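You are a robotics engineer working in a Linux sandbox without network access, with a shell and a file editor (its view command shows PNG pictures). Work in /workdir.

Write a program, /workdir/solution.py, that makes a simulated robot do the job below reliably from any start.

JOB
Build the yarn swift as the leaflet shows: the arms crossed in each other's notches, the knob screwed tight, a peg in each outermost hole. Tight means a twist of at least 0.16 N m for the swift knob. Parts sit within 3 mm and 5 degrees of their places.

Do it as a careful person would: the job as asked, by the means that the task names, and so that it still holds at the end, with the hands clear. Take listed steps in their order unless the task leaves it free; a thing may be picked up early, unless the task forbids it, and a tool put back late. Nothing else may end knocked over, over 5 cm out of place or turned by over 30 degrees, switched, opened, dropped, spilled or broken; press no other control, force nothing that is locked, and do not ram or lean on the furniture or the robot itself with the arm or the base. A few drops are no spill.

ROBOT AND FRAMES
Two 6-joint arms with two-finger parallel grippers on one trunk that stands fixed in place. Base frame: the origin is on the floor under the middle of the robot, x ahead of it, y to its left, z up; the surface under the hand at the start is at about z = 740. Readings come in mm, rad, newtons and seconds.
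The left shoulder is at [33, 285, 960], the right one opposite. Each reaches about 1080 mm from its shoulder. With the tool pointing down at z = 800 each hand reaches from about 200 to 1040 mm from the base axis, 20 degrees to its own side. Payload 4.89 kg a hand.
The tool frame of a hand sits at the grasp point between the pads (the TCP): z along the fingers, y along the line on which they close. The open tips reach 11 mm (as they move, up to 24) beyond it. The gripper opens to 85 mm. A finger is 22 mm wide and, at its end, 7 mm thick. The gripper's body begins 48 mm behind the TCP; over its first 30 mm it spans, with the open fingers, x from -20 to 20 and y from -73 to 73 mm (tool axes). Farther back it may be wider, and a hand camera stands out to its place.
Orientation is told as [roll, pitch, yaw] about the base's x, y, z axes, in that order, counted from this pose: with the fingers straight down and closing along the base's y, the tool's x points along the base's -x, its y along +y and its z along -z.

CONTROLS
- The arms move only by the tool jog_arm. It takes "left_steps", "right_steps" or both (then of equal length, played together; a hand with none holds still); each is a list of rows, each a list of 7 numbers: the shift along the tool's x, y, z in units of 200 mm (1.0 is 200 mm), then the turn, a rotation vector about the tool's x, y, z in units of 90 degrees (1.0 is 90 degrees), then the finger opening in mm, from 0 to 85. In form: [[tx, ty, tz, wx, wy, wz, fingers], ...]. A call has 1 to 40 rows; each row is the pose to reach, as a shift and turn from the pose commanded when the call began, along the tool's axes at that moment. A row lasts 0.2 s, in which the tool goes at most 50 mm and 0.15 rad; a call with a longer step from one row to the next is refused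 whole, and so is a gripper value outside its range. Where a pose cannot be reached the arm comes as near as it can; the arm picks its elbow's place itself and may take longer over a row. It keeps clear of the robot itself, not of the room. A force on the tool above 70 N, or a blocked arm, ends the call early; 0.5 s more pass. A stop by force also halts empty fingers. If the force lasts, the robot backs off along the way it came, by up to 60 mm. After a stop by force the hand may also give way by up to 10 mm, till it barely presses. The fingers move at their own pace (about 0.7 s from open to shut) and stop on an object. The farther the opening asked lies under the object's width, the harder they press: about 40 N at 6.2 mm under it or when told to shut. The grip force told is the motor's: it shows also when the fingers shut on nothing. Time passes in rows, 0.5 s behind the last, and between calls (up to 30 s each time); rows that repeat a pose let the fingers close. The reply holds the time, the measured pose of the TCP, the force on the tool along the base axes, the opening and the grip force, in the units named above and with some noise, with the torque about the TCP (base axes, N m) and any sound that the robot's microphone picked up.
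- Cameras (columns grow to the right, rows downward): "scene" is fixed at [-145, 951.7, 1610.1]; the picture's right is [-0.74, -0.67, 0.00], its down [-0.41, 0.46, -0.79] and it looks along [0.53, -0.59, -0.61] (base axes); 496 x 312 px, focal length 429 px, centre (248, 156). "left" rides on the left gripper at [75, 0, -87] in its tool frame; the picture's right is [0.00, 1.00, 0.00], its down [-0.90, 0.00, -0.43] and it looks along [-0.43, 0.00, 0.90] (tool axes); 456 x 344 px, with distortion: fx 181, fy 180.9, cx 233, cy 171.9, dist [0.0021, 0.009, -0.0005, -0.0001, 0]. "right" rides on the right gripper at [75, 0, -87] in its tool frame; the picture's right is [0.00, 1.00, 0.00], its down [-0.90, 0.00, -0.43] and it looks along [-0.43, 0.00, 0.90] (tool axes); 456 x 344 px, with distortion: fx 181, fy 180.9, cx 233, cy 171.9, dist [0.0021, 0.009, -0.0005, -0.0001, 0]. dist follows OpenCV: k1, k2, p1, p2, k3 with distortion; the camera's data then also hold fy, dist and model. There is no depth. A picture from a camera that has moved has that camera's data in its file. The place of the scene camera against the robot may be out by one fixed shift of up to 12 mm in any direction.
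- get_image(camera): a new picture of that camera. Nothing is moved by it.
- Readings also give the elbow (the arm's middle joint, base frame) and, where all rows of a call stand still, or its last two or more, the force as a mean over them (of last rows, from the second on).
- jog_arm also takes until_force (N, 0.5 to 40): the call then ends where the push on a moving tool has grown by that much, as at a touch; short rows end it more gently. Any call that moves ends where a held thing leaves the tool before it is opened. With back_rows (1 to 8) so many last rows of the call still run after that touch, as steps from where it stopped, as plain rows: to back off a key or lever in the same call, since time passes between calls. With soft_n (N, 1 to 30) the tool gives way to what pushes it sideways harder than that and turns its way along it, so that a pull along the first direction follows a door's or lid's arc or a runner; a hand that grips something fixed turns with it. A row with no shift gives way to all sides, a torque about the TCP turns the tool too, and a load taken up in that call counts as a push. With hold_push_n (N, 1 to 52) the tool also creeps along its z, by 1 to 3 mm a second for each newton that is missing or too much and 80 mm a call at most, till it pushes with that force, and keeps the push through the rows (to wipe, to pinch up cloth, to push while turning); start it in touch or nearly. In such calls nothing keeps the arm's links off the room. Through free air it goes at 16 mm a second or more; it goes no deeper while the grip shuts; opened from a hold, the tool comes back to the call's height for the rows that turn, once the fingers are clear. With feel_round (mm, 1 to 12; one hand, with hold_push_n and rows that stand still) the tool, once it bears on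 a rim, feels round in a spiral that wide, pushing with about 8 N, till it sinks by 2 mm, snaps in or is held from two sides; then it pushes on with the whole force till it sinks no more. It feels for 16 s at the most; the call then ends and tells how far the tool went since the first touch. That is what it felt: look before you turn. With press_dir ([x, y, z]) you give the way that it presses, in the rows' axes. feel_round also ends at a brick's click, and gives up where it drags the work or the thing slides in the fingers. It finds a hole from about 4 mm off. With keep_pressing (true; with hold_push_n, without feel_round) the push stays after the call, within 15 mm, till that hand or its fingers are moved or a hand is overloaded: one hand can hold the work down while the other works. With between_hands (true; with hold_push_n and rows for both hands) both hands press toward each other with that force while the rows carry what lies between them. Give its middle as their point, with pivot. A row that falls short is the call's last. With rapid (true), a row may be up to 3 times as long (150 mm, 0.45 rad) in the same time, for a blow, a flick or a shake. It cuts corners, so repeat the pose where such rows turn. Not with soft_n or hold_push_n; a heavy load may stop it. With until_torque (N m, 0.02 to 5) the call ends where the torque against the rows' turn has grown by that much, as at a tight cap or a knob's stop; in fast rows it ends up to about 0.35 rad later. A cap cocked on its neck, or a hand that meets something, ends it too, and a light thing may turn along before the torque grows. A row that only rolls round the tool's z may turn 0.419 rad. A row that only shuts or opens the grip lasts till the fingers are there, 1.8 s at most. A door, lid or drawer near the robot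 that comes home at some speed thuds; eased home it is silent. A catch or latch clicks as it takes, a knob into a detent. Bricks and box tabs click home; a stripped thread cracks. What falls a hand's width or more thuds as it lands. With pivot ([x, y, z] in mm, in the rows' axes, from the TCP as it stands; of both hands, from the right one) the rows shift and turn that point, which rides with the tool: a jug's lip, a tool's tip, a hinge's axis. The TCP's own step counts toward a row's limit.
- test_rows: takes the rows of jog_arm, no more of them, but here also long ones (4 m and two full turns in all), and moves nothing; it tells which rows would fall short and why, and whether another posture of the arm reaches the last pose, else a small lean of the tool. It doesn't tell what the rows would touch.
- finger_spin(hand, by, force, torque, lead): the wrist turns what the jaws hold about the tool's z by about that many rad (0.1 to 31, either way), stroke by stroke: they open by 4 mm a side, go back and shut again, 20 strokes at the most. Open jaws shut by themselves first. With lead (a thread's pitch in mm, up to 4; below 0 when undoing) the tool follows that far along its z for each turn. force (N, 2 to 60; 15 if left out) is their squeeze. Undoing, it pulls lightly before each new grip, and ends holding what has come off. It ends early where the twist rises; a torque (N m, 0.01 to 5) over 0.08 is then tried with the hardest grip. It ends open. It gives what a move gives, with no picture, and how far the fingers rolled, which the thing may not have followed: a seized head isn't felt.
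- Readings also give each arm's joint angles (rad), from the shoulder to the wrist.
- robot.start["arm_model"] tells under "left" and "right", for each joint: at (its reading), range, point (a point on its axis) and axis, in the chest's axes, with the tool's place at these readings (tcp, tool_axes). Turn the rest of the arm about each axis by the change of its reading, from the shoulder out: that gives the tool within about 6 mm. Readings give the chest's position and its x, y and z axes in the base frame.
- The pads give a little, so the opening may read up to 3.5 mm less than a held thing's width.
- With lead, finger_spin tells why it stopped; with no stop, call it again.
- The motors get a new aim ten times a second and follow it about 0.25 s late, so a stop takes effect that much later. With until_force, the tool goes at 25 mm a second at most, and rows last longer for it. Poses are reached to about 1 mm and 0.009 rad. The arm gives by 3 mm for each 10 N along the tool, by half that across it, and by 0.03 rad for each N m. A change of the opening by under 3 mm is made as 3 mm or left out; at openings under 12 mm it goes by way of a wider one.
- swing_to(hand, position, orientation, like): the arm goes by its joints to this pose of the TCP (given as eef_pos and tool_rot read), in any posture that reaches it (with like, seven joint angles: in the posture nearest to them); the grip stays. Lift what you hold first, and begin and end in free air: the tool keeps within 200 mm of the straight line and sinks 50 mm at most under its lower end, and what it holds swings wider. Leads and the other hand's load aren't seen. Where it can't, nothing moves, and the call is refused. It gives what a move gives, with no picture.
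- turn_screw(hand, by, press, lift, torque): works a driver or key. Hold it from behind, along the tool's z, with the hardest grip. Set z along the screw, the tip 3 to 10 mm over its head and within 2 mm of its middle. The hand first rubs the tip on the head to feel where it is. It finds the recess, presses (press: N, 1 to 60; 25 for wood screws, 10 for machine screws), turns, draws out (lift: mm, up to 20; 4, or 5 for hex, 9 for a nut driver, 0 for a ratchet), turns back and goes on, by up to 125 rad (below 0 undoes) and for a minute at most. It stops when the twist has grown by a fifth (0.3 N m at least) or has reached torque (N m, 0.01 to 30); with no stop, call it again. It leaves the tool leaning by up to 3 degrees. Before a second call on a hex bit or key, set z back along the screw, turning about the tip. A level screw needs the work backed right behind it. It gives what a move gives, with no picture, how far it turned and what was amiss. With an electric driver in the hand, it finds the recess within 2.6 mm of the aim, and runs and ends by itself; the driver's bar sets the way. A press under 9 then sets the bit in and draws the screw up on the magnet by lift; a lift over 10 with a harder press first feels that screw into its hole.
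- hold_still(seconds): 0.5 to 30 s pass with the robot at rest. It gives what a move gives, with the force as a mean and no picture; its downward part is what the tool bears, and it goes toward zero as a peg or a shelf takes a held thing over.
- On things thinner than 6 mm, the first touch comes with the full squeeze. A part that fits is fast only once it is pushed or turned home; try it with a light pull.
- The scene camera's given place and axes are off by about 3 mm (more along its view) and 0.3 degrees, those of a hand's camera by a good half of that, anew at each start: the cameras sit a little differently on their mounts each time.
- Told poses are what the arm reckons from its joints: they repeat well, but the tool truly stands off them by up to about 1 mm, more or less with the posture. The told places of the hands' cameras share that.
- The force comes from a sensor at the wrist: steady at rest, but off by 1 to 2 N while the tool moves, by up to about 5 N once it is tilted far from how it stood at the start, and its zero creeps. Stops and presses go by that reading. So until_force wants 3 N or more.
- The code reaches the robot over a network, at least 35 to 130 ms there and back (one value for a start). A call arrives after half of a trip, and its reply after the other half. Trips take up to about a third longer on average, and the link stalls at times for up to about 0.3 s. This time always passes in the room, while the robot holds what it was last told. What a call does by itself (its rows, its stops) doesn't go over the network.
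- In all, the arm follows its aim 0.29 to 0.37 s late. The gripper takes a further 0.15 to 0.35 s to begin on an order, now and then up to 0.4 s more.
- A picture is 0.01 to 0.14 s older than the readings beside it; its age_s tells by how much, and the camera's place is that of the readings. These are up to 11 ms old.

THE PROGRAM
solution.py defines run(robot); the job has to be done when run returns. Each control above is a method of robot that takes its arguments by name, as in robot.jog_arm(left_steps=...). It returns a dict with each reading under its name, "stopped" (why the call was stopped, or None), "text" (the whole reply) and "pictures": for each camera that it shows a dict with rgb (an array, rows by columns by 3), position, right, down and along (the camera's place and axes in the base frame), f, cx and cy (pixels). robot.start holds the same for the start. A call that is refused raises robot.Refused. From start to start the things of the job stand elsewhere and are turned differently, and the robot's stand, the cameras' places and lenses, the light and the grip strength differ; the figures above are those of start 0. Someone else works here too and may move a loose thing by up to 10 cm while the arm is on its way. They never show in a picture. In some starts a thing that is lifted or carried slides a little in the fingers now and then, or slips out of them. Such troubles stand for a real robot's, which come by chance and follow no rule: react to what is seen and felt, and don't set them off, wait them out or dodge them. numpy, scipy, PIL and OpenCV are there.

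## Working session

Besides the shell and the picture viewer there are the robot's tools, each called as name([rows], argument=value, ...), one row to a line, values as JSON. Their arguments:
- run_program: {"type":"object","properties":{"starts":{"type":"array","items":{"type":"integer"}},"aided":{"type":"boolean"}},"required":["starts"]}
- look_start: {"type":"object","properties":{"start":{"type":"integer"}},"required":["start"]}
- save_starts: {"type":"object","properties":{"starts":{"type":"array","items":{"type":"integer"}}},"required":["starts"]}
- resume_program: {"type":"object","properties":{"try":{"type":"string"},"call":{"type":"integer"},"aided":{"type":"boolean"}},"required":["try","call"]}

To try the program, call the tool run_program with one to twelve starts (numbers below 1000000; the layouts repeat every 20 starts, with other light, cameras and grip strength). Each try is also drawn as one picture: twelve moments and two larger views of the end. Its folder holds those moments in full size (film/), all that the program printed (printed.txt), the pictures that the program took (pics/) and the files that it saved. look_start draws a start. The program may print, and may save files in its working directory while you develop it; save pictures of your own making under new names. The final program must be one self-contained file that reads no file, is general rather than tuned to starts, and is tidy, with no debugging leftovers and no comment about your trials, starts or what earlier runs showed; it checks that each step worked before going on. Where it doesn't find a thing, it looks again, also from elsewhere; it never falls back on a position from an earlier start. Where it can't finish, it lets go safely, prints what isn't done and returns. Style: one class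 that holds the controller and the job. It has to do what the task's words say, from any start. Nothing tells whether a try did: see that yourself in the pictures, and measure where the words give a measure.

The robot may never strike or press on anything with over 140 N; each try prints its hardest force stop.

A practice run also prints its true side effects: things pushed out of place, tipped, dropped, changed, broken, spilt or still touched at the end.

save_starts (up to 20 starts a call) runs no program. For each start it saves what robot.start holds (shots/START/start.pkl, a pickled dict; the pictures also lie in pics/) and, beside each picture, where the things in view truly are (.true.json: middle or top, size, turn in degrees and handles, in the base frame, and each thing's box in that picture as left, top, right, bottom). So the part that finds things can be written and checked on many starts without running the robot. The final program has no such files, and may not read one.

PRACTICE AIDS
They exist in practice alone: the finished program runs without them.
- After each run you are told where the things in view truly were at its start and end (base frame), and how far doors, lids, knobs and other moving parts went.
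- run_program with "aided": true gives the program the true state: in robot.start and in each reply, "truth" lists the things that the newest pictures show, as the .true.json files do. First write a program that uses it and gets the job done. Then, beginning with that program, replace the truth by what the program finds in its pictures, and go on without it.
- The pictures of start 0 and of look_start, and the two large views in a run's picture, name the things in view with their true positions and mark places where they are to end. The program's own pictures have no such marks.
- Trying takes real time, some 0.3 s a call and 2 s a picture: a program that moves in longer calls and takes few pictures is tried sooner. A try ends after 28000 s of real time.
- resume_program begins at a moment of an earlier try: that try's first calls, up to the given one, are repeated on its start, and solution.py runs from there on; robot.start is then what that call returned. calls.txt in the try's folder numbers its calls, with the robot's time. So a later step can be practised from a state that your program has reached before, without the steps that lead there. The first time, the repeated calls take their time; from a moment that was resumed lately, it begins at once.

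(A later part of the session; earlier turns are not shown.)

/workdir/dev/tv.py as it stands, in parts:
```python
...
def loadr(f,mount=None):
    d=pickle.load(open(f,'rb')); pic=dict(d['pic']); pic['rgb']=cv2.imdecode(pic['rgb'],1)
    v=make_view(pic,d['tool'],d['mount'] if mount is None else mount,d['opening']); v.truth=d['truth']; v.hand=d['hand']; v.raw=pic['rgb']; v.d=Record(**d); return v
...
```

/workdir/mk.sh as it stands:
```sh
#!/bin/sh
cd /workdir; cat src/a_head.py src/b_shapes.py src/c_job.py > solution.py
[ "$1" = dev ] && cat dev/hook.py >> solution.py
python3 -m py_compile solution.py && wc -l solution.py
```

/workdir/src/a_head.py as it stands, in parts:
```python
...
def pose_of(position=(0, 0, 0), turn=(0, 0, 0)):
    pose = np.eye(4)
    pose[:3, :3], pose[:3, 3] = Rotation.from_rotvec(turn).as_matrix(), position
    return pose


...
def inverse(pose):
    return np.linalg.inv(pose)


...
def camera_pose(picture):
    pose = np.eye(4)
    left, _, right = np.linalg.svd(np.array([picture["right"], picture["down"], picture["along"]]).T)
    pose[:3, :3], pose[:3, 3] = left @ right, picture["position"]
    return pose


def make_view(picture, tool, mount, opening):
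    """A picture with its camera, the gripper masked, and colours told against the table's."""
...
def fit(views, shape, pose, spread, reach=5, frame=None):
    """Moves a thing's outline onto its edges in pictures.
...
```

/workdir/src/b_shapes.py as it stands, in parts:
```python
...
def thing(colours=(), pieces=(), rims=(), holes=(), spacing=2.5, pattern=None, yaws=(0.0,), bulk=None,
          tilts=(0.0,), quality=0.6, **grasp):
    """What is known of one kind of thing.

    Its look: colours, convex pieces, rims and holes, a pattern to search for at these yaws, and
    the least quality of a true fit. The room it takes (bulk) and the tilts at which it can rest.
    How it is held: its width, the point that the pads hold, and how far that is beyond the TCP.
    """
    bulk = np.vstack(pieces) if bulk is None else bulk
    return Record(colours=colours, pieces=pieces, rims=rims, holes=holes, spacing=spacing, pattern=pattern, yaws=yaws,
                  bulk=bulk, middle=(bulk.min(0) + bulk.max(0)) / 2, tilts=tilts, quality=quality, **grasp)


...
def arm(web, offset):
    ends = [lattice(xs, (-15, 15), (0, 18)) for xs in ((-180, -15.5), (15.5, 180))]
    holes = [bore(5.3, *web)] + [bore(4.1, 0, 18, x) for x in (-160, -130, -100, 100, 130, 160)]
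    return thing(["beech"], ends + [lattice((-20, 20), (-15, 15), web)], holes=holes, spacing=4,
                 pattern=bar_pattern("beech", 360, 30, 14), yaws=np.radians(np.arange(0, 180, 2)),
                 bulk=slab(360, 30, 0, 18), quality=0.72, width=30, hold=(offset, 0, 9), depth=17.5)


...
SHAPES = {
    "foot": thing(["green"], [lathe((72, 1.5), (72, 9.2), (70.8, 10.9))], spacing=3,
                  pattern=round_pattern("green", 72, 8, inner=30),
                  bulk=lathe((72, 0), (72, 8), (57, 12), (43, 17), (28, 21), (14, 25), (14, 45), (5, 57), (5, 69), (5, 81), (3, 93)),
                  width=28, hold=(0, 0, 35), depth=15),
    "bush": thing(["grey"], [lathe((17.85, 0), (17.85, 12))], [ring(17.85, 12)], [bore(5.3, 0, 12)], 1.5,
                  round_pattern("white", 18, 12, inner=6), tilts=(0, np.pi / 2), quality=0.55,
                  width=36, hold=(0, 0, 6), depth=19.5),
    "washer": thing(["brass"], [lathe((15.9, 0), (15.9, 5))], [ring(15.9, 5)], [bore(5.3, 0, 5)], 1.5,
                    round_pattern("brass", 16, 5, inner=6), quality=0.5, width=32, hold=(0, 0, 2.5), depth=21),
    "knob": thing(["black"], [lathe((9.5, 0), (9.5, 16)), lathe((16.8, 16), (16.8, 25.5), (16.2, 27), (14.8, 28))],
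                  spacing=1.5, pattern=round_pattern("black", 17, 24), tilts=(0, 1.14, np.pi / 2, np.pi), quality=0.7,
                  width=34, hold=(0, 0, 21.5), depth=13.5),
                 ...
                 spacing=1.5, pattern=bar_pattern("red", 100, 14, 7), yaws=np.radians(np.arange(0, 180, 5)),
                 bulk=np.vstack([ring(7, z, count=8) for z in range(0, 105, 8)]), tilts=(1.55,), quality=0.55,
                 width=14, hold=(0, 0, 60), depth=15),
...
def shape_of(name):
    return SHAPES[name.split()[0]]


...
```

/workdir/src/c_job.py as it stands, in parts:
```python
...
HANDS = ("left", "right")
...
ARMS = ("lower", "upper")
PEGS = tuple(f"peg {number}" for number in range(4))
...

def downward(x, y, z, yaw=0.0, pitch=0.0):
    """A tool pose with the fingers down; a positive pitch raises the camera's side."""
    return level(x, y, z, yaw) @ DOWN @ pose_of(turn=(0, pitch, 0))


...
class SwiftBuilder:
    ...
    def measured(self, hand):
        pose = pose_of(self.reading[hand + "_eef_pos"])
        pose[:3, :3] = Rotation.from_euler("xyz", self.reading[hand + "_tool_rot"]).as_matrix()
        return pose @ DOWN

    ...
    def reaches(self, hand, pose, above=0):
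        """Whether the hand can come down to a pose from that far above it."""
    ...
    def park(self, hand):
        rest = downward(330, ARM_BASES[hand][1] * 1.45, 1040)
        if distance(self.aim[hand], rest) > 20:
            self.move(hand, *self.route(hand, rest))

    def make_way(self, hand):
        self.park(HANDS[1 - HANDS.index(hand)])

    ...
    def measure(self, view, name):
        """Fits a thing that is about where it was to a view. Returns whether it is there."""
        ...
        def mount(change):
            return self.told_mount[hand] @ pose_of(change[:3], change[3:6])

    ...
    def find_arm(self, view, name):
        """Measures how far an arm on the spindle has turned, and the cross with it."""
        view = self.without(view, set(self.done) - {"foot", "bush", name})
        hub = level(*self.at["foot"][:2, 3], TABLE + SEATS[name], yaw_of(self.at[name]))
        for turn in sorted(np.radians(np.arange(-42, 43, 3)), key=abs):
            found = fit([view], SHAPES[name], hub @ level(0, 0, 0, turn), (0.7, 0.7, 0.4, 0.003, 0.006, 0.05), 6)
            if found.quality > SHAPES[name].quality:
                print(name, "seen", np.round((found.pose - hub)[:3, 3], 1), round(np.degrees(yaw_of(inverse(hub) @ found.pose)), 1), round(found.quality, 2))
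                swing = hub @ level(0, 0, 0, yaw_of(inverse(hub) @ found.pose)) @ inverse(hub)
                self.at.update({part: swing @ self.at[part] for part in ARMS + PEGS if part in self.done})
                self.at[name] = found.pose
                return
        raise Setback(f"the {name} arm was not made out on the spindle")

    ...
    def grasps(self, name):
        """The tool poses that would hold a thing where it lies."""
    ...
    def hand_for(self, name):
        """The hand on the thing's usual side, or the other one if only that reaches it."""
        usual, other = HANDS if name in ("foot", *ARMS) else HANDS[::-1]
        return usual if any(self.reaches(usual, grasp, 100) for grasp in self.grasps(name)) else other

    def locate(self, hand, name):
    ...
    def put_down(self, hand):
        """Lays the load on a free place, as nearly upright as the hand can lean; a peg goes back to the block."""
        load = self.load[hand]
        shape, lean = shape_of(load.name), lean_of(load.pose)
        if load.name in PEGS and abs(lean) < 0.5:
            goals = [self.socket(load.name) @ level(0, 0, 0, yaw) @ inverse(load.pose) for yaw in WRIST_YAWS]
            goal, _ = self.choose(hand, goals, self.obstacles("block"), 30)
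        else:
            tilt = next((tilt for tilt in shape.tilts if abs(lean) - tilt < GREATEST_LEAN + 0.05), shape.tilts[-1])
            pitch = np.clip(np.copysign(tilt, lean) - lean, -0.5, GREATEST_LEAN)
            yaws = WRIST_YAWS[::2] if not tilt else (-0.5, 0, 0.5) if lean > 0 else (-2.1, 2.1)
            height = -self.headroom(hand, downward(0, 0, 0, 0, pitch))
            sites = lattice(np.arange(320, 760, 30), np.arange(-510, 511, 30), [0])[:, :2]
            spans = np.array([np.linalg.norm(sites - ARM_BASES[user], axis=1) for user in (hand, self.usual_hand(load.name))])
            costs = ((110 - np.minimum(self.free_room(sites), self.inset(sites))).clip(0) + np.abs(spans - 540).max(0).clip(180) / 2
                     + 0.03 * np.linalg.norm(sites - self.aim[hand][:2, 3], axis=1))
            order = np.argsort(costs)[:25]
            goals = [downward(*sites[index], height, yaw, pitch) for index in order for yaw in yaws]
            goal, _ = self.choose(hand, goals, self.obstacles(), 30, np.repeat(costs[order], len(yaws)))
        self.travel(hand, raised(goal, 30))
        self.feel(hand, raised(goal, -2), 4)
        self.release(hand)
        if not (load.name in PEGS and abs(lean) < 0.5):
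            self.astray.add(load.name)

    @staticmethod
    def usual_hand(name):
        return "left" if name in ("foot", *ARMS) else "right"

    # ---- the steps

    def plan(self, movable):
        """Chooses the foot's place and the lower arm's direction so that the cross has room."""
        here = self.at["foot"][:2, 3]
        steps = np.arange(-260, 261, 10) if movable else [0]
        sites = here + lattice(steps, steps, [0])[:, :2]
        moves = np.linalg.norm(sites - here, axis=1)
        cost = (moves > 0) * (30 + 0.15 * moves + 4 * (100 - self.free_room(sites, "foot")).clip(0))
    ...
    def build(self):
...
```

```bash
        here = self.at["foot"][:2, 3]
        steps = np.arange(-260, 261, 10) if movable else [0]
        sites = here + lattice(steps, steps, [0])[:, :2]
        moves = np.linalg.norm(sites - here, axis=1)
        cost = (moves > 0) * (30 + 0.15 * moves + 4 * (100 - self.free_room(sites, "foot")).clip(0))
        cost += 4 * (np.linalg.norm(sites - ARM_BASES["left"], axis=1) - REACH + 50).clip(0)

        def crowding(name, margin, direction):
            points = place(self.at[name], shape_of(name).bulk)
            points = points[np.abs(points[:, 2] - TABLE - 60) < 10] if name == "leaflet" else points
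            offset = np.unique(np.round(points[:, :2] / 10), axis=0) * 10 - sites[:, None]
            along, across = np.abs(offset @ direction), offset @ (-direction[1], direction[0])
            room = np.hypot((along - 165).clip(0), across).min(1)
            return (margin - room).clip(0) + 0.02 * (2 * margin - room).clip(0)

        def exposure(ends):
            overreach = np.linalg.norm(ends - ARM_BASES["right"], axis=1) - REACH + 10
            return 3 * overreach.clip(0) + 0.4 * (50 - self.inset(ends)).clip(0)

        margins = {"leaflet": 55, "knob": 55, "washer": 55, **dict.fromkeys(PEGS, 65)}
        yaws = np.radians(np.arange(0, 180, 5))
        directions = np.c_[np.cos(yaws), np.sin(yaws)]
        bars = np.array([sum(2 * crowding(name, margin, direction) for name, margin in margins.items())
                         + sum(exposure(sites + side * PEG_RADIUS * direction) for side in (-1, 1)) for direction in directions])
        total = cost + bars + np.roll(bars, len(yaws) // 2, axis=0) + [3 * crowding("upper", 45, direction) for direction in directions]
        turn, site = np.unravel_index(total.argmin(), total.shape)
        print("plan", np.round(here), np.round(sites[site]), np.degrees(yaws[turn]), round(total.min(), 1))
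        self.direction = yaws[turn]
        return sites[site]

    def stand_foot(self):
        """Calibrates both cameras on the foot and stands it where the cross has room."""
        for hand in HANDS:
            if hand not in self.calibrated:
                self.calibrate(hand)
            site = self.plan(movable=True)
            if np.linalg.norm(site - self.at["foot"][:2, 3]) > 5:
                carrier = "left" if hand == "left" else self.hand_for("foot")
                self.pick(carrier, "foot")
                goals = [level(*site, TABLE, yaw) @ inverse(self.load[carrier].pose) for yaw in WRIST_YAWS]
                goal, _ = self.choose(carrier, goals, self.obstacles(), 20)
                self.travel(carrier, raised(goal, 16))
                self.feel(carrier, raised(goal, -1), 8)
                self.release(carrier)
                self.locate(carrier, "foot")

    def seat(self, name):
        """The pose that a part is to have on the swift."""
        if name in PEGS:
            carrier, side = self.holes[name]
            return level(*place(self.at[carrier], (side * PEG_RADIUS, 0, 18 - PEG_DEPTH)))
        yaw = self.direction if name == "lower" else yaw_of(self.at["lower"]) + np.pi / 2 if name == "upper" else 0
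        return level(*self.at["foot"][:2, 3], TABLE + SEATS[name], yaw)

    def find_seat(self, hand, view, name):
        self.find_foot(hand, view)
        if name in PEGS or name == "upper":
            self.find_arm(view, self.holes[name][0] if name in PEGS else "lower")

    def seatings(self, name, held):
        """The tool poses that would bring a held part to its seat."""
        if name in ARMS:
            return [self.seat(name) @ level(0, 0, 0, flip) @ inverse(held) for flip in (0, np.pi)]
        tool = self.seat(name) @ inverse(held)
        return [self.seat(name) @ level(0, 0, 0, yaw - yaw_of(tool)) @ inverse(held) for yaw in WRIST_YAWS]

    def insert(self, hand):
        """Lowers the load onto its seat by touch, aiming anew by a picture for each try."""
        load = self.load[hand]
        name = load.name
        height = PEG_DEPTH + 9 if name in PEGS else SPINDLE_TOP + 6 - SEATS[name]
        force, allowed = (4, 3) if name in PEGS else (6, 2) if name == "knob" else (10, 4)
        nudges = [0, 0, 1.2, -1.2, 2.4, -2.4]
        for _ in range(10):
            goal, _ = self.choose(hand, self.seatings(name, load.pose), self.obstacles("foot", "bush", "washer", *ARMS * (name not in ARMS)), height)
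            self.travel(hand, raised(goal, height))
            view = self.check_load(hand)
            if load.quality < 0.8 * shape_of(name).quality:
                raise Setback(f"the {name} was not made out in the fingers")
            self.find_seat(hand, view, name)
            goal = min(self.seatings(name, load.pose), key=lambda pose: abs(yaw_of(pose) - yaw_of(goal)))
            print("correction", np.round(raised(goal, height)[:3, 3] - self.aim[hand][:3, 3], 1))
            if distance(raised(goal, height), self.aim[hand]) > 5:
                continue
            goal = pose_of(place(level(0, 0, 0, yaw_of(goal)), (nudges.pop(0), 0, 0))) @ goal
            self.move(hand, raised(goal, height))
            short = self.feel(hand, raised(goal, -1.5), force) - 1.5
            print("short", round(short, 1), self.reading[hand + "_ft_force"], bool(self.reading["stopped"]))
            if short < allowed and (name not in PEGS or self.in_hole(hand, name)):
                return
            self.move(hand, raised(self.aim[hand], height - short), stride=10)
            if not nudges:
                break
        raise Setback(f"the {name} would not go into its place")

    def in_hole(self, hand, peg):
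        """Whether a lowered peg went into its hole rather than pushing the arm's end down."""
        carrier, side = self.holes[peg]
        view = self.without(self.check_load(hand), set(self.done) - {"foot", "bush", carrier})
        found = fit([view], SHAPES[carrier], self.at[carrier], (0.7, 0.7, 0.4, 0.01, 0.03, 0.02), 6)
        offset = place(inverse(found.pose) @ view.tool @ self.load[hand].pose, (0, 0, 0)) - (side * PEG_RADIUS, 0, 18 - PEG_DEPTH)
        print("in hole", np.round(offset, 1), round(found.quality, 2))
        return found.quality > 0.6 and np.linalg.norm(offset[:2]) < 4 and offset[2] < 6

    def sits(self, hand, name, height=None):
        """Checks in a picture, or a second one, that a part sits on its seat."""
        shape = shape_of(name)
        for turn in (0, 1.2):
            seat, yaw = self.seat(name), yaw_of(self.aim[hand])
            over = place(seat, shape.hold * UP + UP * (shape.depth + 65))
            goals = [downward(*over, wrapped(yaw + side * turn)) for side in (-1, 1)] + [downward(*over)]
            self.travel(hand, self.choose(hand, goals, self.obstacles(name), 0, np.array([0, 0, 30]))[0])
            view = self.look(hand)
            self.find_seat(hand, masked(view, shape.pieces, seat), name)
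            seat = self.seat(name) if height is None else level(*seat[:2, 3], TABLE + height)
            found = fit([view], shape, seat, (1.5, 1.5, 3, 0.02, 0.02, 0.02), 4)
            offset = (found.pose - seat)[:3, 3]
            print(name, "sits", np.round(offset, 1), round(np.degrees(tilt_of(found.pose)), 1), round(found.quality, 2))
            if found.quality > shape.quality and np.linalg.norm(offset[:2]) < 3 and abs(offset[2]) < 3.6 and tilt_of(found.pose) < 0.08:
                self.note(name, level(*seat[:3, 3], yaw_of(found.pose)))
                return True
        return False

    def add(self, name):
        """Fetches a part and puts it on its seat."""
        if name in self.astray:
            self.search(name)
        if name == "lower":
            self.plan(movable=False)
        hand = self.hand_for(name)
        self.pick(hand, name)
        lean = lean_of(self.load[hand].pose)
        if not -0.3 < lean < (GREATEST_LEAN + 0.1 if name in PEGS else 0.5):
            print("turning over", lean)
            self.put_down(hand)
            raise Setback(f"the {name} had to be turned over")
        self.insert(hand)
        self.release(hand)
        if not self.sits(hand, name):
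            self.astray.add(name)
            raise Setback(f"the {name} does not sit on its seat")

    def tighten(self):
        """Screws the knob down till the twist rises, and checks that it has gone home."""
        hand, shape = "right", SHAPES["knob"]
        x, y, z = self.at["knob"][:3, 3]
        grip = shape.hold[2] + shape.depth
        self.travel(hand, downward(x, y, z + grip + 40), shape.width + 18)
        self.feel(hand, downward(x, y, z + grip), 6)
        rolled = 0.0
        while rolled < 50:
            self.reading = self.robot.finger_spin(hand=hand, by=8.4 if rolled < 30 else 4.2, force=15, torque=KNOB_TORQUE, lead=THREAD_PITCH)
            self.aim[hand], self.opening[hand] = self.measured(hand), self.reading[hand + "_opening"]
            rolled += self.reading["fingers rolled"]
            reason = self.reading["stopped"] or ""
            print("spin", round(rolled, 1), self.reading[hand + "_eef_pos"], self.reading[hand + "_tool_rot"], reason)
            if reason:
                break
            height = max(z - rolled * THREAD_PITCH / (2 * np.pi), TABLE + KNOB_HOME)
            self.move(hand, downward(x, y, height + grip, yaw_of(self.aim[hand])))
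        self.move(hand, opening=shape.width + 18)
        self.move(hand, raised(self.aim[hand], 65))
        if not self.sits(hand, "knob", KNOB_HOME):
            if not self.sits(hand, "knob", (KNOB_HOME + SEATS["knob"]) / 2 + 1):
                self.done.remove("knob")
                self.astray.add("knob")
            raise Setback("the knob has not gone home")
        if "torque asked" not in reason:
            raise Setback("the knob is not tight")
        self.find_arm(self.look(hand), "upper")
        holes = [(carrier, side) for carrier in ARMS for side in (-1, 1)]
        holes.sort(key=lambda hole: -distance(self.at[hole[0]] @ pose_of((hole[1] * PEG_RADIUS, 0, 0)), self.at["block"]))
        self.holes = dict(zip(PEGS, holes))

    def do(self, step):
        for hand in HANDS:
            if self.load[hand]:
                self.put_down(hand)
        if self.clutter is None:
            self.take_stock()
        if "foot" in self.astray:
            self.search("foot")
        if step == "foot":
            self.stand_foot()
        elif step == "tightening":
            self.tighten()
        else:
            self.add(step)
        self.done.append(step)

    def build(self):
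        setbacks = []
        while len(self.done) < len(STEPS):
            step = next(step for step in STEPS if step not in self.done)
            try:
                self.do(step)
            except (Setback, self.robot.Refused) as trouble:
                print("SETBACK", step, trouble)
                setbacks.append(step)
                if setbacks.count(step) > 7:
                    print(f"Stopped: {trouble}. Not done:", ", ".join(step for step in STEPS if step not in self.done))
                    break
        for hand in HANDS:
            try:
                if self.load[hand]:
                    self.put_down(hand)
            except (Setback, self.robot.Refused):
                if self.load[hand]:
                    self.feel(hand, raised(self.aim[hand], -self.headroom(hand, self.aim[hand])), 4)
                    self.release(hand)
            self.park(hand)


def run(robot):
    SwiftBuilder(robot).build()
EOF
sed -i 's/from scipy.spatial import ConvexHull/from scipy.spatial import ConvexHull, cKDTree/' src/a_head.py; ./mk.sh dev
```

```text
1224 solution.py
```

```bash
cd /workdir && cat > dev/t_meas.py <<'EOF'
import sys,io,contextlib; exec(open('/workdir/dev/tv.py').read()); exec(open('/workdir/src/c_job.py').read())
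import re,collections
Q=collections.defaultdict(list)
for r in sorted(glob.glob('/workdir/runs/012*')):
    log=open(r+'/log.txt').read(); prev=None
    for m in re.finditer(r'\[v(\d+) [^\]]*\] (\w+) (respot|measured)',log):
        n,name,kind=int(m[1]),m[2],m[3]
        v=loadr(f'{r}/v{n:03d}.pkl'); b=SwiftBuilder.__new__(SwiftBuilder); b.at=dict(v.d.at); b.done=v.d.done; b.astray=set()
        high=v.tool[2,3]>895
        f=io.StringIO()
        with contextlib.redirect_stdout(f): b.measure(v,name)
        q=float(f.getvalue().split()[-1]); Q[name,'high' if high else 'close'].append(q)
        if q<SHAPES[name].quality: print(r[-7:],n,name,q)
        if name in ARMS and q>.8:
            for sh in (-30,30,-15,15):
                Q[name,'wrong high' if high else 'wrong close'].append(round(fit([v],SHAPES[name],b.at[name]@pose_of((sh,0,0)),(1,4,4,0,0,.04),7).quality,2))
for k in sorted(Q): a=np.sort(Q[k]); print(k,len(a),a[:5],np.median(a).round(2),a[-4:])
EOF
python3 dev/t_meas.py
```

```text
start12 16 foot 0.04
start12 17 foot 0.06
start12 18 foot 0.05
_start3 28 lower 0.49
_start3 29 lower 0.42
_start3 30 lower 0.61
('block', 'close') 24 [0.91 0.93 0.95 0.95 0.99] 0.99 [1. 1. 1. 1.]
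('block', 'high') 24 [0.85 0.89 0.89 0.94 0.97] 0.99 [1. 1. 1. 1.]
('bush', 'close') 12 [0.85 0.86 0.86 0.87 0.87] 0.88 [0.89 0.91 0.91 0.96]
('bush', 'high') 12 [0.76 0.76 0.76 0.76 0.76] 0.77 [0.78 0.8  0.8  0.8 ]
('foot', 'close') 39 [0.06 0.86 0.99 0.99 0.99] 1.0 [1. 1. 1. 1.]
('foot', 'high') 39 [0.04 0.05 0.87 0.96 0.98] 1.0 [1. 1. 1. 1.]
('knob', 'close') 7 [0.89 0.98 1.   1.   1.  ] 1.0 [1. 1. 1. 1.]
('knob', 'high') 7 [1. 1. 1. 1. 1.] 1.0 [1. 1. 1. 1.]
('lower', 'close') 13 [0.49 0.61 0.95 0.95 0.96] 0.96 [0.97 0.98 0.98 0.99]
('lower', 'high') 13 [0.42 0.98 0.98 0.98 0.98] 0.98 [0.99 0.99 0.99 0.99]
('lower', 'wrong close') 44 [0.51 0.52 0.52 0.53 0.53] 0.58 [0.64 0.66 0.66 0.67]
('lower', 'wrong high') 48 [0.52 0.52 0.53 0.53 0.53] 0.68 [0.79 0.8  0.8  0.8 ]
('upper', 'close') 10 [0.9  0.94 0.95 0.96 0.96] 0.96 [0.96 0.97 0.97 0.98]
('upper', 'high') 10 [0.95 0.97 0.98 0.98 0.98] 0.98 [1. 1. 1. 1.]
('upper', 'wrong close') 40 [0.55 0.56 0.56 0.56 0.56] 0.66 [0.77 0.77 0.77 0.77]
('upper', 'wrong high') 40 [0.52 0.52 0.52 0.53 0.53] 0.68 [0.76 0.76 0.76 0.76]
('washer', 'close') 15 [0.75 0.76 0.77 0.77 0.77] 0.79 [0.8  0.8  0.86 0.87]
('washer', 'high') 15 [0.91 0.96 0.97 0.97 0.97] 1.0 [1. 1. 1. 1.]
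```

```bash
cd /workdir && python3 - <<'EOF'
b=open('src/b_shapes.py').read()
b=b.replace("quality=0.72, width=30","quality=0.84, width=30").replace("tilts=(0.0,), quality=0.6,","tilts=(0.0,), quality=0.7,").replace("tilts=(0, np.pi / 2), quality=0.55","tilts=(0, np.pi / 2), quality=0.6").replace("inner=6), quality=0.5,","inner=6), quality=0.55,").replace("tilts=(0, 1.14, np.pi / 2, np.pi), quality=0.7,","tilts=(0, 1.14, np.pi / 2, np.pi),").replace("tilts=(1.55,), quality=0.55","tilts=(1.55,), quality=0.6")
open('src/b_shapes.py','w').write(b)
s=open('src/c_job.py').read()
s=s.replace("if found.quality > shape.quality and np.linalg.norm(offset[:2]) < 3","if found.quality > 0.85 * shape.quality and np.linalg.norm(offset[:2]) < 3")
s=s.replace("""            if found.quality > SHAPES[name].quality:
""","""            if found.quality > 0.85 * SHAPES[name].quality:
""")
s=s.replace('''        usual, other = HANDS if name in ("foot", *ARMS) else HANDS[::-1]
        return usual if any(self.reaches(usual, grasp, 100) for grasp in self.grasps(name)) else other
''','''        usual = usual_hand(name)
        return usual if any(self.reaches(usual, grasp, 100) for grasp in self.grasps(name)) else other_hand(usual)
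''')
s=s.replace('''    @staticmethod
    def usual_hand(name):
        return "left" if name in ("foot", *ARMS) else "right"

''','').replace("self.usual_hand(","usual_hand(").replace("self.park(HANDS[1 - HANDS.index(hand)])","self.park(other_hand(hand))")
s=s.replace('''def downward(''','''def usual_hand(name):
    return "left" if name in ("foot", *ARMS) else "right"


def other_hand(hand):
    return HANDS[1 - HANDS.index(hand)]


def downward(''',1)
open('src/c_job.py','w').write(s)
EOF
cat > dev/hook.py <<'EOF'


# ======== dev hooks
import pickle as _pk, traceback as _tb
_DROP = globals().get('_DROP', None)
class _Dev(SwiftBuilder):
    n = 0
    def look(self, hand):
        r = self.robot.get_image(camera=hand); picture = r["pictures"][hand]
        tool = camera_pose(picture) @ inverse(self.told_mount[hand])
        _Dev.n += 1
        pic = dict(picture); pic['rgb'] = cv2.imencode('.png', picture['rgb'])[1]
        who = '/'.join(f.name for f in _tb.extract_stack()[:-1] if f.name in dir(SwiftBuilder) and f.name not in ('build', 'do'))
        _pk.dump(dict(pic=pic, tool=tool, mount=self.mount[hand], told=self.told_mount[hand], hand=hand, opening=self.reading[hand + '_opening'], truth=r.get('truth'),
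                      at=dict(self.at), load=self.load[hand] and dict(vars(self.load[hand])), done=list(self.done), who=who, t=self.reading['t'], aim=self.aim[hand],
                      astray=set(self.astray), table=self.table, holes=self.holes, direction=self.direction), open(f'v{_Dev.n:03d}.pkl', 'wb'))
        print(f'v{_Dev.n}{hand[0]}c{self.robot.calls}', end=' ')
        return make_view(picture, tool, self.mount[hand], self.reading[hand + "_opening"])
    def do(self, step):
        _pk.dump({k: v for k, v in vars(self).items() if k not in ('robot', 'reading')}, open(f's{self.robot.calls:03d}_{step.replace(" ", "")}.pkl', 'wb'))
        print('--', step, 't', self.reading['t'], 'call', self.robot.calls)
        if step == 'tightening' and self.robot.plan.get('skip'):
            holes = [(carrier, side) for carrier in ARMS for side in (-1, 1)]
            self.holes = dict(zip(PEGS, holes)); self.done.append(step); return
        super().do(step)
class _Rob:
    def __init__(self, r):
        self._r = r; self.calls = 0; self.start = r.start; self.Refused = r.Refused
        self.rng = np.random.default_rng(int(abs(r.start['pictures']['left']['rgb'][::7, ::7].astype(int).sum())))
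        self.plan = _DROP(self.rng) if _DROP else {}
    def __getattr__(self, k):
        f = getattr(self._r, k)
        def g(**kw):
            self.calls += 1
            for h in HANDS:
                load = self.b.load[h]
                if k == 'jog_arm' and load and self.plan.get(load.name) and h + '_steps' in kw and len(kw[h + '_steps']) > 5 and 'until_force' not in kw:
                    rows = kw[h + '_steps']; at = max(2, int(self.plan.pop(load.name) * len(rows)))
                    kw[h + '_steps'] = [r[:6] + [shape_of(load.name).width + 8 if i >= at else r[6]] for i, r in enumerate(rows[:at + 4])]
                    print('  DROP', load.name, at, len(rows))
                    out = f(**kw); out['stopped'] = 'left the tool'; return out
            out = f(**kw)
            if k != 'test_rows' and (out.get('stopped') and 'until_force' not in kw or 'heard' in out['text'] or 'short' in out['text']):
                print('  !!', self.calls, k, 't', out.get('t'), [l[:150] for l in out['text'].split('\n') if not l.startswith(('left_', 'right_', 't:', 'chest', 'left joints', 'right joints', 'truth', 'strokes', 'fingers'))])
            return out
        return g
def run(robot):
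    import io, contextlib
    with open('log.txt', 'w', buffering=1) as f, contextlib.redirect_stdout(f):
        r = _Rob(robot); r.b = b = _Dev(r)
        if globals().get('_STATE'):
            vars(b).update(_pk.loads(_STATE)); b.aim = {h: b.measured(h) for h in HANDS}
        try: b.build()
        except Exception: _tb.print_exc(file=f)
        print('END t', b.reading['t'], len(b.done))
    L = open('log.txt').readlines()
    print(' | '.join(l[l.index('SETBACK') + 8:].strip() for l in L if 'SETBACK' in l)[:500], ''.join(l for l in L[-2:] if 'END' in l or 'Error' in l or 'Stopped' in l)[-250:])
EOF
./mk.sh dev
```

```text
1251 solution.py
```

run_program(starts=[3,9,11,12,13,15], aided=true)

```text
start 3: the program ran to its end; ended at 507 s after 273 calls; force stops 0; side effects: none; picture: runs/014_start3/film.png
truly, at the start (base frame, mm): swift foot middle [620.0, 185.0, 786.0], turned 114.0 degrees; bearing bush middle [763.0, -267.0, 746.0], turned 144.0 degrees; swift arm middle [665.0, 380.0, 749.0], turned -3.0 degrees; swift arm middle [588.0, 502.0, 749.0], turned 3.0 degrees; brass washer middle [552.0, -82.0, 758.0], turned -88.0 degrees; yarn peg middle [667.0, -39.0, 799.0], turned -98.0 degrees; yarn peg middle [661.0, -84.0, 799.0], turned -98.0 degrees; yarn peg middle [655.0, -128.0, 799.0], turned -98.0 degrees; yarn peg middle [649.0, -173.0, 799.0], turned -98.0 degrees; swift knob middle [479.0, -86.0, 754.0], turned 176.0 degrees; yarn peg block middle [658.0, -106.0, 751.0], turned -98.0 degrees; fittings board middle [552.0, -82.0, 748.0], turned -88.0 degrees; leaflet middle [878.0, 94.0, 873.0], turned -88.0 degrees
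truly, at the end (base frame, mm): swift foot middle [500.0, 145.0, 786.0], turned -171.0 degrees; swift arm middle [500.0, 145.0, 806.0], turned 15.0 degrees; swift arm middle [500.0, 145.0, 806.0], turned -74.0 degrees; yarn peg middle [542.0, -9.0, 852.0], turned -99.0 degrees; yarn peg middle [655.0, 186.0, 851.0], turned -127.0 degrees; yarn peg middle [345.0, 105.0, 851.0], turned -127.0 degrees; yarn peg middle [457.0, 300.0, 850.0], turned -125.0 degrees; swift knob middle [500.0, 145.0, 835.0], turned 180.0 degrees
 END t 506.5 11

start 9: the program ran to its end; ended at 491 s after 276 calls; force stops 0; side effects: none; picture: runs/014_start9/film.png
truly, at the start (base frame, mm): swift foot middle [654.0, 8.0, 786.0], turned -178.0 degrees; bearing bush middle [521.0, 69.0, 746.0], turned 97.0 degrees; swift arm middle [526.0, 185.0, 749.0], turned 172.0 degrees; swift arm middle [670.0, 291.0, 749.0], turned 3.0 degrees; brass washer middle [417.0, -341.0, 758.0], turned -108.0 degrees; yarn peg middle [620.0, -216.0, 799.0], turned -114.0 degrees; yarn peg middle [602.0, -257.0, 799.0], turned -114.0 degrees; yarn peg middle [583.0, -298.0, 799.0], turned -114.0 degrees; yarn peg middle [565.0, -339.0, 799.0], turned -114.0 degrees; swift knob middle [540.0, -130.0, 754.0], turned -112.0 degrees; yarn peg block middle [593.0, -277.0, 751.0], turned -114.0 degrees; fittings board middle [417.0, -341.0, 748.0], turned -108.0 degrees; cotton reel middle [896.0, -570.0, 768.0], turned -90.0 degrees
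truly, at the end (base frame, mm): swift foot middle [613.0, -3.0, 786.0], turned -121.0 degrees; swift arm middle [613.0, -3.0, 806.0], turned -156.0 degrees; swift arm middle [613.0, -3.0, 806.0], turned -66.0 degrees; brass washer middle [613.0, -3.0, 817.0], turned -115.0 degrees; yarn peg middle [679.0, -148.0, 852.0], turned -112.0 degrees; yarn peg middle [467.0, -68.0, 851.0], turned -129.0 degrees; yarn peg middle [758.0, 63.0, 851.0], turned -144.0 degrees; yarn peg middle [547.0, 143.0, 850.0], turned -153.0 degrees; swift knob middle [613.0, -3.0, 835.0], turned -63.0 degrees; fittings board middle [417.0, -341.0, 748.0], turned -108.0 degrees
 END t 490.5 11

start 11: the program ran to its end; ended at 684 s after 490 calls; force stops 0; side effects: none; picture: runs/014_start11/film.png
truly, at the start (base frame, mm): swift foot middle [638.0, 60.0, 786.0], turned 160.0 degrees; bearing bush middle [662.0, -104.0, 746.0], turned 173.0 degrees; swift arm middle [583.0, 212.0, 749.0], turned -172.0 degrees; swift arm middle [725.0, 323.0, 749.0], turned 5.0 degrees; brass washer middle [492.0, -247.0, 758.0], turned -117.0 degrees; yarn peg middle [712.0, -245.0, 799.0], turned -95.0 degrees; yarn peg middle [708.0, -290.0, 799.0], turned -95.0 degrees; yarn peg middle [704.0, -335.0, 799.0], turned -95.0 degrees; yarn peg middle [701.0, -380.0, 799.0], turned -95.0 degrees; swift knob middle [621.0, -410.0, 754.0], turned 70.0 degrees; fittings board middle [492.0, -247.0, 748.0], turned -117.0 degrees; yarn peg block middle [706.0, -313.0, 751.0], turned -95.0 degrees
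truly, at the end (base frame, mm): swift foot middle [721.0, 41.0, 786.0], turned 162.0 degrees; bearing bush middle [662.0, -104.0, 746.0], turned 173.0 degrees; swift arm middle [583.0, 212.0, 749.0], turned -172.0 degrees; swift arm middle [725.0, 323.0, 749.0], turned 5.0 degrees; brass washer middle [492.0, -247.0, 758.0], turned -117.0 degrees; yarn peg middle [712.0, -245.0, 799.0], turned -95.0 degrees; yarn peg middle [708.0, -290.0, 799.0], turned -95.0 degrees; yarn peg middle [704.0, -335.0, 799.0], turned -95.0 degrees; yarn peg middle [701.0, -380.0, 799.0], turned -95.0 degrees; swift knob middle [621.0, -410.0, 754.0], turned 70.0 degrees
foot the foot was not found | foot the foot was not found | foot the foot was not found | foot the foot was not found | foot the foot was not found | foot the foot was not found | foot the foot was not found | foot the foot was not found Stopped: the foot was not found. Not done: foot, bush, lower, upper, washer, knob, tightening, peg 0, peg 1, peg 2, peg 3
END t 683.6 0

start 12: the program ran to its end; ended at 672 s after 433 calls; force stops 0; side effects: none; picture: runs/014_start12/film.png
truly, at the start (base frame, mm): swift foot middle [753.0, 52.0, 786.0], turned -142.0 degrees; bearing bush middle [608.0, 21.0, 746.0], turned -54.0 degrees; swift arm middle [632.0, 227.0, 749.0], turned -2.0 degrees; swift arm middle [641.0, 349.0, 749.0], turned -22.0 degrees; brass washer middle [539.0, -297.0, 758.0], turned -88.0 degrees; yarn peg middle [800.0, -194.0, 799.0], turned -100.0 degrees; yarn peg middle [792.0, -238.0, 799.0], turned -100.0 degrees; yarn peg middle [784.0, -282.0, 799.0], turned -100.0 degrees; yarn peg middle [776.0, -327.0, 799.0], turned -100.0 degrees; swift knob middle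 [679.0, -124.0, 754.0], turned -133.0 degrees; fittings board middle [539.0, -297.0, 748.0], turned -88.0 degrees; yarn peg block middle [788.0, -260.0, 751.0], turned -100.0 degrees
truly, at the end (base frame, mm): swift foot middle [553.0, -90.0, 786.0], turned -71.0 degrees; bearing bush middle [553.0, -90.0, 791.0], turned 2.0 degrees; swift arm middle [553.0, -90.0, 806.0], turned 33.0 degrees; swift arm middle [553.0, -90.0, 806.0], turned -57.0 degrees; brass washer middle [553.0, -89.0, 817.0], turned -79.0 degrees; yarn peg middle [640.0, -225.0, 851.0], turned -104.0 degrees; yarn peg middle [687.0, -3.0, 851.0], turned -131.0 degrees; yarn peg middle [419.0, -176.0, 851.0], turned -173.0 degrees; yarn peg middle [467.0, 44.0, 851.0], turned -137.0 degrees; swift knob middle [553.0, -90.0, 835.0], turned -132.0 degrees
lower the lower is not in the fingers | lower the lower would not go into its place | upper the upper is not in the fingers END t 671.8 11

start 13: the program ran to its end; ended at 587 s after 401 calls; force stops 0; side effects: none; picture: runs/014_start13/film.png
truly, at the start (base frame, mm): swift foot middle [491.0, -3.0, 786.0], turned -74.0 degrees; bearing bush middle [405.0, -177.0, 746.0], turned -39.0 degrees; swift arm middle [458.0, 159.0, 749.0], turned 5.0 degrees; swift arm middle [460.0, 330.0, 749.0], turned 3.0 degrees; brass washer middle [300.0, -316.0, 758.0], turned -92.0 degrees; yarn peg middle [588.0, -355.0, 799.0], turned -117.0 degrees; yarn peg middle [568.0, -395.0, 799.0], turned -117.0 degrees; yarn peg middle [547.0, -435.0, 799.0], turned -117.0 degrees; yarn peg middle [526.0, -475.0, 799.0], turned -117.0 degrees; swift knob middle [318.0, -492.0, 754.0], turned 27.0 degrees; leaflet middle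 [802.0, -152.0, 873.0], turned -88.0 degrees; yarn peg block middle [557.0, -415.0, 751.0], turned -117.0 degrees; cotton reel middle [796.0, -620.0, 768.0], turned -90.0 degrees
truly, at the end (base frame, mm): swift foot middle [490.0, -4.0, 786.0], turned -74.0 degrees; swift arm middle [490.0, -4.0, 806.0], turned 39.0 degrees; swift arm middle [490.0, -3.0, 806.0], turned -51.0 degrees; brass washer middle [490.0, -4.0, 817.0], turned -94.0 degrees; yarn peg middle [591.0, -126.0, 852.0], turned -116.0 degrees; yarn peg middle [366.0, -104.0, 851.0], turned -157.0 degrees; yarn peg middle [615.0, 97.0, 851.0], turned -126.0 degrees; yarn peg middle [389.0, 120.0, 850.0], turned -126.0 degrees; swift knob middle [490.0, -4.0, 835.0], turned 32.0 degrees; yarn peg block middle [559.0, -417.0, 751.0], turned -116.0 degrees; fittings board middle [300.0, -316.0, 748.0], turned -92.0 degrees
upper the upper is not in the fingers END t 586.6 11

start 15: the program ran to its end; ended at 550 s after 320 calls; force stops 0; side effects: none; picture: runs/014_start15/film.png
truly, at the start (base frame, mm): swift foot middle [489.0, -93.0, 786.0], turned 175.0 degrees; bearing bush middle [399.0, -468.0, 746.0], turned 85.0 degrees; swift arm middle [441.0, 198.0, 749.0], turned 1.0 degrees; swift arm middle [489.0, 293.0, 749.0], turned -5.0 degrees; brass washer middle [354.0, -284.0, 758.0], turned -93.0 degrees; yarn peg middle [486.0, -278.0, 799.0], turned -93.0 degrees; yarn peg middle [483.0, -323.0, 799.0], turned -93.0 degrees; yarn peg middle [480.0, -368.0, 799.0], turned -93.0 degrees; yarn peg middle [478.0, -413.0, 799.0], turned -93.0 degrees; swift knob middle [291.0, -35.0, 754.0], turned -52.0 degrees; leaflet middle [771.0, 21.0, 873.0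], turned -97.0 degrees; yarn peg block middle [482.0, -346.0, 751.0], turned -93.0 degrees; cotton reel middle [796.0, -570.0, 768.0], turned -90.0 degrees; cotton reel middle [846.0, -500.0, 768.0], turned -90.0 degrees
truly, at the end (base frame, mm): swift foot middle [489.0, -93.0, 786.0], turned 174.0 degrees; bearing bush middle [490.0, -94.0, 791.0], turned 84.0 degrees; swift arm middle [490.0, -93.0, 806.0], turned 34.0 degrees; swift arm middle [490.0, -94.0, 806.0], turned -56.0 degrees; brass washer middle [489.0, -94.0, 817.0], turned -79.0 degrees; yarn peg middle [579.0, -226.0, 851.0], turned -95.0 degrees; yarn peg middle [358.0, -183.0, 851.0], turned -78.0 degrees; yarn peg middle [622.0, -3.0, 851.0], turned -131.0 degrees; yarn peg middle [400.0, 39.0, 851.0], turned -148.0 degrees; swift knob middle [489.0, -93.0, 835.0], turned -48.0 degrees; yarn peg block middle [487.0, -348.0, 751.0], turned -93.0 degrees; fittings board middle [354.0, -284.0, 748.0], turned -93.0 degrees
peg 2 the lower arm was not made out on the spindle | peg 2 the foot is not where it was END t 550.0 11
```

```bash
cd /workdir/runs && f(){ sed 's/  */ /g' 014_start$1/log.txt | cut -c1-230; }; echo == 11; f 11 | head -12; echo == 12; f 12 | sed -n '/-- lower/,/-- washer/p' | grep -v "foot seen\|^correction"; echo == 13;  f 13 | sed -n '/-- upper/,/-- tight/p' | grep -v "foot seen\|^correction"; echo == 15; f 15 | sed -n '/-- peg 1/,/-- peg 3/p'; cd ..; python3 dev/t_trouble.py 014
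```

```text
== 11
-- foot t 0.0 call 0
v1lc4 v2rc6 v3rc8 v4lc10 v5lc14 foot measured [635.1 61.1 740. ] 1.0
v6lc17 foot measured [637.2 60.4 740. ] 0.02
v7lc20 v8lc23 foot searched [719. 40. 740.] 0.96
v9lc26 v10lc29 v11lc32 foot identified [718.1 41.5 740. ] [ 0. -0. 1.] 0.41 [0.94]
v12lc36 v13rc38 v14rc40 v15lc42 foot searched [717. 42. 740.] 0.98
v16lc46 v17lc49 v18lc52 foot identified [718.1 41.5 740. ] [ 0. -0. 1.] 0.42 [0.95]
v19lc56 v20rc58 v21rc60 v22lc62 v23rc64 v24lc66 foot searched [717. 42. 740.] 0.98
v25lc70 v26lc73 v27lc76 foot identified [718.2 41.7 740. ] [ 0. -0. 1.] 0.41 [0.95]
SETBACK foot the foot was not found
-- foot t 105.4 call 76
v28lc79 v29lc82 foot searched [719. 40. 740.] 0.97
== 12
-- lower t 95.3 call 86
plan [553. -90.] [553. -90.] 29.999999999999996 25.6
v23lc91 lower measured [633.1 226.7 740.1] 0.98
v24lc94 lower measured [632.6 227.3 740.5] 0.98
 !! 99 jog_arm t 112.7 ['stopped in row 4 (left hand): the held thing left the tool; the commanded pose is now the measured one']
SETBACK lower the lower is not in the fingers
-- lower t 112.7 call 99
v25lc102 v26lc105 lower searched [633. 228. 740.] 0.98
v27lc108 v28lc111 v29lc114 lower identified [631.3 227.6 739.9] [-0.01 -0.05 1. ] 0.85 [0.96, 0.91, 0.81, 0.57, 0.35, 0.28, 0.26]
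plan [553. -90.] [553. -90.] 29.999999999999996 25.6
v30lc118 lower measured [631.6 227.2 739.9] 0.97
v31lc121 lower measured [631.3 227.9 739.9] 0.96
v32lc127 lower in hand [ 0.1 0.4 -0.4] 0.91 [ 0. -0.1 -0.3] [-0.5 2.3] 0.97
short 21.9 [-1.4, 0.3, -1.3] True
v33lc133 lower in hand [-0. -0.2 -0.4] 0.9 [-0.1 -0.5 -0.3] [-0.5 1. ] 0.93
short 22.1 [-1.0, 2.6, -1.9] True
v34lc139 lower in hand [-0. -0. -0.] 0.91 [-0.1 -0.3 0. ] [-0.5 1. ] 0.92
short 22.7 [-1.4, 1.0, 0.5] True
v35lc145 lower in hand [ 0. -0. -0.] 0.92 [ 0. -0.2 -0. ] [-0.2 0.8] 0.94
short 22.2 [-0.4, 2.0, -1.9] True
v36lc151 lower in hand [ 0. -0. 0.] 0.91 [ 0. -0.2 -0. ] [-0.1 0.8] 0.94
short 23.3 [-2.1, 0.4, 0.4] True
v37lc157 lower in hand [ 0. -0. -0.] 0.9 [-0. -0.2 0. ] [-0.4 0.7] 0.89
short 22.3 [0.9, 3.0, -2.3] True
SETBACK lower the lower would not go into its place
-- lower t 186.0 call 160
v38lc168 v39lc171 lower searched [593. 87. 740.] 0.97
v40lc174 v41lc177 v42lc180 lower identified [589.9 89.5 740.1] [-0. -0.05 1. ] 0.9 [0.96, 0.87, 0.8, 0.54, 0.35, 0.29, 0.25]
plan [554. -90.] [554. -90.] 35.0 24.9
v43lc184 lower measured [590.2 89.5 740. ] 0.99
v44lc187 lower measured [589.9 90.1 740. ] 0.98
v45lc193 lower in hand [ 0.2 0.4 -0.2] 0.9 [ 0.2 -0.2 -0.2] [-0.5 2.6] 0.94
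short 0.9 [-0.7, 1.8, 5.1] False
lower sits [-0.2 0.3 0.6] 0.2 0.93
-- upper t 242.6 call 200
v47lc204 upper measured [641.8 348.5 740.1] 0.99
v48lc207 upper measured [641.5 348.9 740.4] 0.97
 !! 212 jog_arm t 254.9 ['heard: thud', 'stopped in row 6 (left hand): the held thing left the tool; the commanded pose is now the measured one']
SETBACK upper the upper is not in the fingers
-- upper t 254.9 call 212
v49lc215 v50lc218 upper searched [642. 338. 740.] 0.98
v51lc221 v52lc224 v53lc227 upper identified [640.5 339.3 740.2] [-0.05 -0.1 0.99] 0.89 [0.97, 0.93, 0.84, 0.63, 0.44, 0.38, 0.35]
v54lc231 upper measured [640.6 339.5 740.1] 0.98
v55lc234 upper measured [640.6 339.5 740.2] 0.98
v56lc240 upper in hand [ 0.3 0.1 -1.8] 0.97 [ 0.4 0.1 -2. ] [-0.2 0. ] 0.97
lower seen [ 0.1 0.1 -0. ] 0.1 1.0
short 0.5 [-1.1, 0.4, 3.1] False
lower seen [ 0.1 -0. 0.1] 0.0 1.0
upper sits [-0. -0.6 0.6] 0.1 0.84
-- washer t 304.5 call 247
== 13
-- upper t 136.6 call 108
v30lc112 upper measured [459.2 328.8 739.6] 1.0
v31lc115 upper measured [459.5 329.6 739.9] 0.96
 !! 120 jog_arm t 150.5 ['stopped in row 6 (left hand): the held thing left the tool; the commanded pose is now the measured one']
SETBACK upper the upper is not in the fingers
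-- upper t 150.5 call 120
v32lc123 v33lc126 upper searched [463. 327. 740.] 0.96
v34lc129 v35lc132 v36lc135 upper identified [463.4 327. 739.4] [-0.01 0.08 1. ] 0.85 [0.95, 0.89, 0.79, 0.55, 0.34, 0.28, 0.25]
v37lc139 upper measured [463. 327. 739.4] 1.0
v38lc142 upper measured [463.8 327.5 739.4] 0.96
v39lc148 upper in hand [ 0.2 -0.3 0.7] 0.93 [ 0.2 -0.2 0.5] [ 1.5 -0.2] 0.93
lower seen [0.3 0. 0.2] 0.1 1.0
short 0.3 [0.9, 0.1, 1.2] False
lower seen [ 0.3 -0.1 -0.1] 0.0 1.0
upper sits [ 0.7 -0.2 0.3] 0.7 0.83
-- washer t 202.0 call 155
v41rc191 washer measured [ 301.1 -317.3 753.8] 1.0
v42rc211 washer measured [ 301.3 -316.7 754.1] 0.85
v43rc217 washer in hand [-0.5 -1. 0.7] 0.78 [-1.6 -0.9 2.3] [8.4 0.9] 0.82
short 0.2 [0.1, -0.3, 5.7] False
washer sits [ 0.2 0.1 -1.1] 0.3 0.77
-- knob t 237.5 call 224
v45rc250 knob measured [ 318.7 -493. 740.6] 1.0
v46rc270 knob measured [ 319.4 -492.4 739.4] 1.0
v47rc276 knob in hand [-0.2 -0.7 0.5] 0.91 [-0. -0.6 0.4] [ 6.7 -0. ] 0.93
short 2.0 [1.4, -0.7, 0.8] True
v48rc282 knob in hand [-0.1 -0.1 0.1] 0.88 [ 1.7 0.2 -0.5] [ 2.9 -0.8] 0.95
short -0.4 [0.8, 0.0, 0.7] True
knob sits [ 0.4 0.2 -0. ] 0.1 0.94
-- tightening t 273.2 call 289
== 15
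-- peg 1 t 403.9 call 186
v42rc190 block measured [ 483.7 -345.7 740. ] 0.86
v43rc193 block measured [ 483.4 -346.1 740. ] 0.87
v44rc199 peg 1 in hand [-0.5 0.2 -1.3] 0.97 [-1.1 0.1 -0.7] [0.5 0.2] 0.93
foot seen [490.2 -93.3] 0.88
lower seen [ 0. -0.3 0.1] 0.0 0.98
correction [ 0. 0.5 -0.8]
short -1.2 [1.0, -0.2, 0.1] False
v45rc202 peg 1 in hand [-0.2 0.1 0.5] 0.72 [-5.8 0.2 4.9] [5.4 0.1] 0.8
in hole [-0.3 -0.4 -0.4] 0.99
v46rc207 foot seen [490.5 -93.2] 0.93
lower seen [ 0. -0.3 0. ] -0.2 0.99
peg 1 sits [ 0.2 -0.2 -1.4] 0.1 0.98
-- peg 2 t 427.6 call 207
v47rc211 block measured [ 486.2 -345.5 740. ] 0.8
v48rc214 block measured [ 485.1 -346.5 740. ] 0.82
v49rc220 peg 2 in hand [-0.6 0.2 -1.2] 0.97 [-1. 0.1 -0.8] [0.4 0.2] 0.97
foot seen [490.5 -93.2] 0.0
v50rc222 peg 2 in hand [-0.5 0. -0.1] 0.8 [-0.6 -0.1 -0.4] [1.1 0.2] 0.87
foot seen [490.4 -95.8] 1.0
lower seen [0.7 0.6 0.1] -0.2 0.88
correction [ 0.2 -1.7 -101.7]
v51rc225 peg 2 in hand [ 0.1 -0. 0.1] 0.94 [ 0.2 -0.1 0.2] [0.5 0.2] 0.97
foot seen [490.4 -95.8] 0.0
v52rc227 peg 2 in hand [-0.2 -0. -0.1] 1.0 [-0.3 -0.1 -0.2] [0.9 0.2] 1.0
foot seen [488.4 -96. ] 0.84
SETBACK peg 2 the lower arm was not made out on the spindle
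-- peg 2 t 448.1 call 227
v53rc242 block measured [ 486.4 -346.9 740. ] 0.78
v54rc245 block measured [ 485.8 -347.1 740. ] 0.92
v55rc251 peg 2 in hand [-0.3 0.2 0.4] 0.87 [ 2.5 -0.2 -0.8] [-6.3 0.6] 0.94
foot seen [488.4 -96. ] 0.0
v56rc253 peg 2 in hand [-0.6 -0. -0. ] 0.86 [-0.6 -0.1 -0.5] [1. 0.2] 0.89
foot seen [ 500.4 -119.8] 0.0
v57rc255 peg 2 in hand [-0.1 0. -0. ] 0.92 [-0. -0. -0.5] [1.1 0.2] 0.89
foot seen [ 503.4 -111. ] 0.0
v58rc257 peg 2 in hand [-0. -0. -0.] 0.86 [ 0.8 -0.1 -1.9] [1.8 0.2] 0.89
SETBACK peg 2 the foot is not where it was
-- peg 2 t 475.6 call 257
v59rc265 v60rc268 foot searched [491. -96. 740.] 0.32
v61rc271 v62rc274 v63rc277 foot identified [490.6 -93.8 740. ] [0. 0. 1.] 0.76 [0.33]
v64rc281 block measured [ 487.3 -348.6 740. ] 0.82
v65rc284 block measured [ 487. -348.2 740. ] 0.88
v66rc290 peg 2 in hand [-0.1 -0. 0. ] 0.79 [-0.3 -0.3 0.3] [0.2 0.3] 0.85
foot seen [490.6 -94.1] 0.99
lower seen [ 0.4 -0.1 0. ] 0.3 0.98
correction [ 0.1 -1.6 -0.5]
short -0.9 [-0.2, -0.5, 0.8] False
v67rc293 peg 2 in hand [-0. 0. 0.] 0.76 [-2.7 -0.2 -1.4] [3. 0.4] 0.87
in hole [-0.6 -1.9 2.1] 1.0
v68rc298 foot seen [490.1 -94.2] 1.0
lower seen [ 0.8 0.3 -0. ] 0.0 0.97
peg 2 sits [ 0.4 -0.1 -1. ] 0.2 0.74
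-- peg 3 t 523.8 call 298
014_start11
   006 swift foot moved [ 83. -19.   0.] stand_foot/calibrate/locateTraceback (most recent call last):
  File "/workdir/dev/t_trouble.py", line 13, in <module>
    t=min(c,key=lambda c:c[0])[1]; l=place(inverse(d.tool),t['centre']); nom=np.array([np.sign(l[0])*sh.grasp[0],0,sh.grasp[2]-h])
                                                                                                     ^^^^^^^^
AttributeError: 'types.SimpleNamespace' object has no attribute 'grasp'
```

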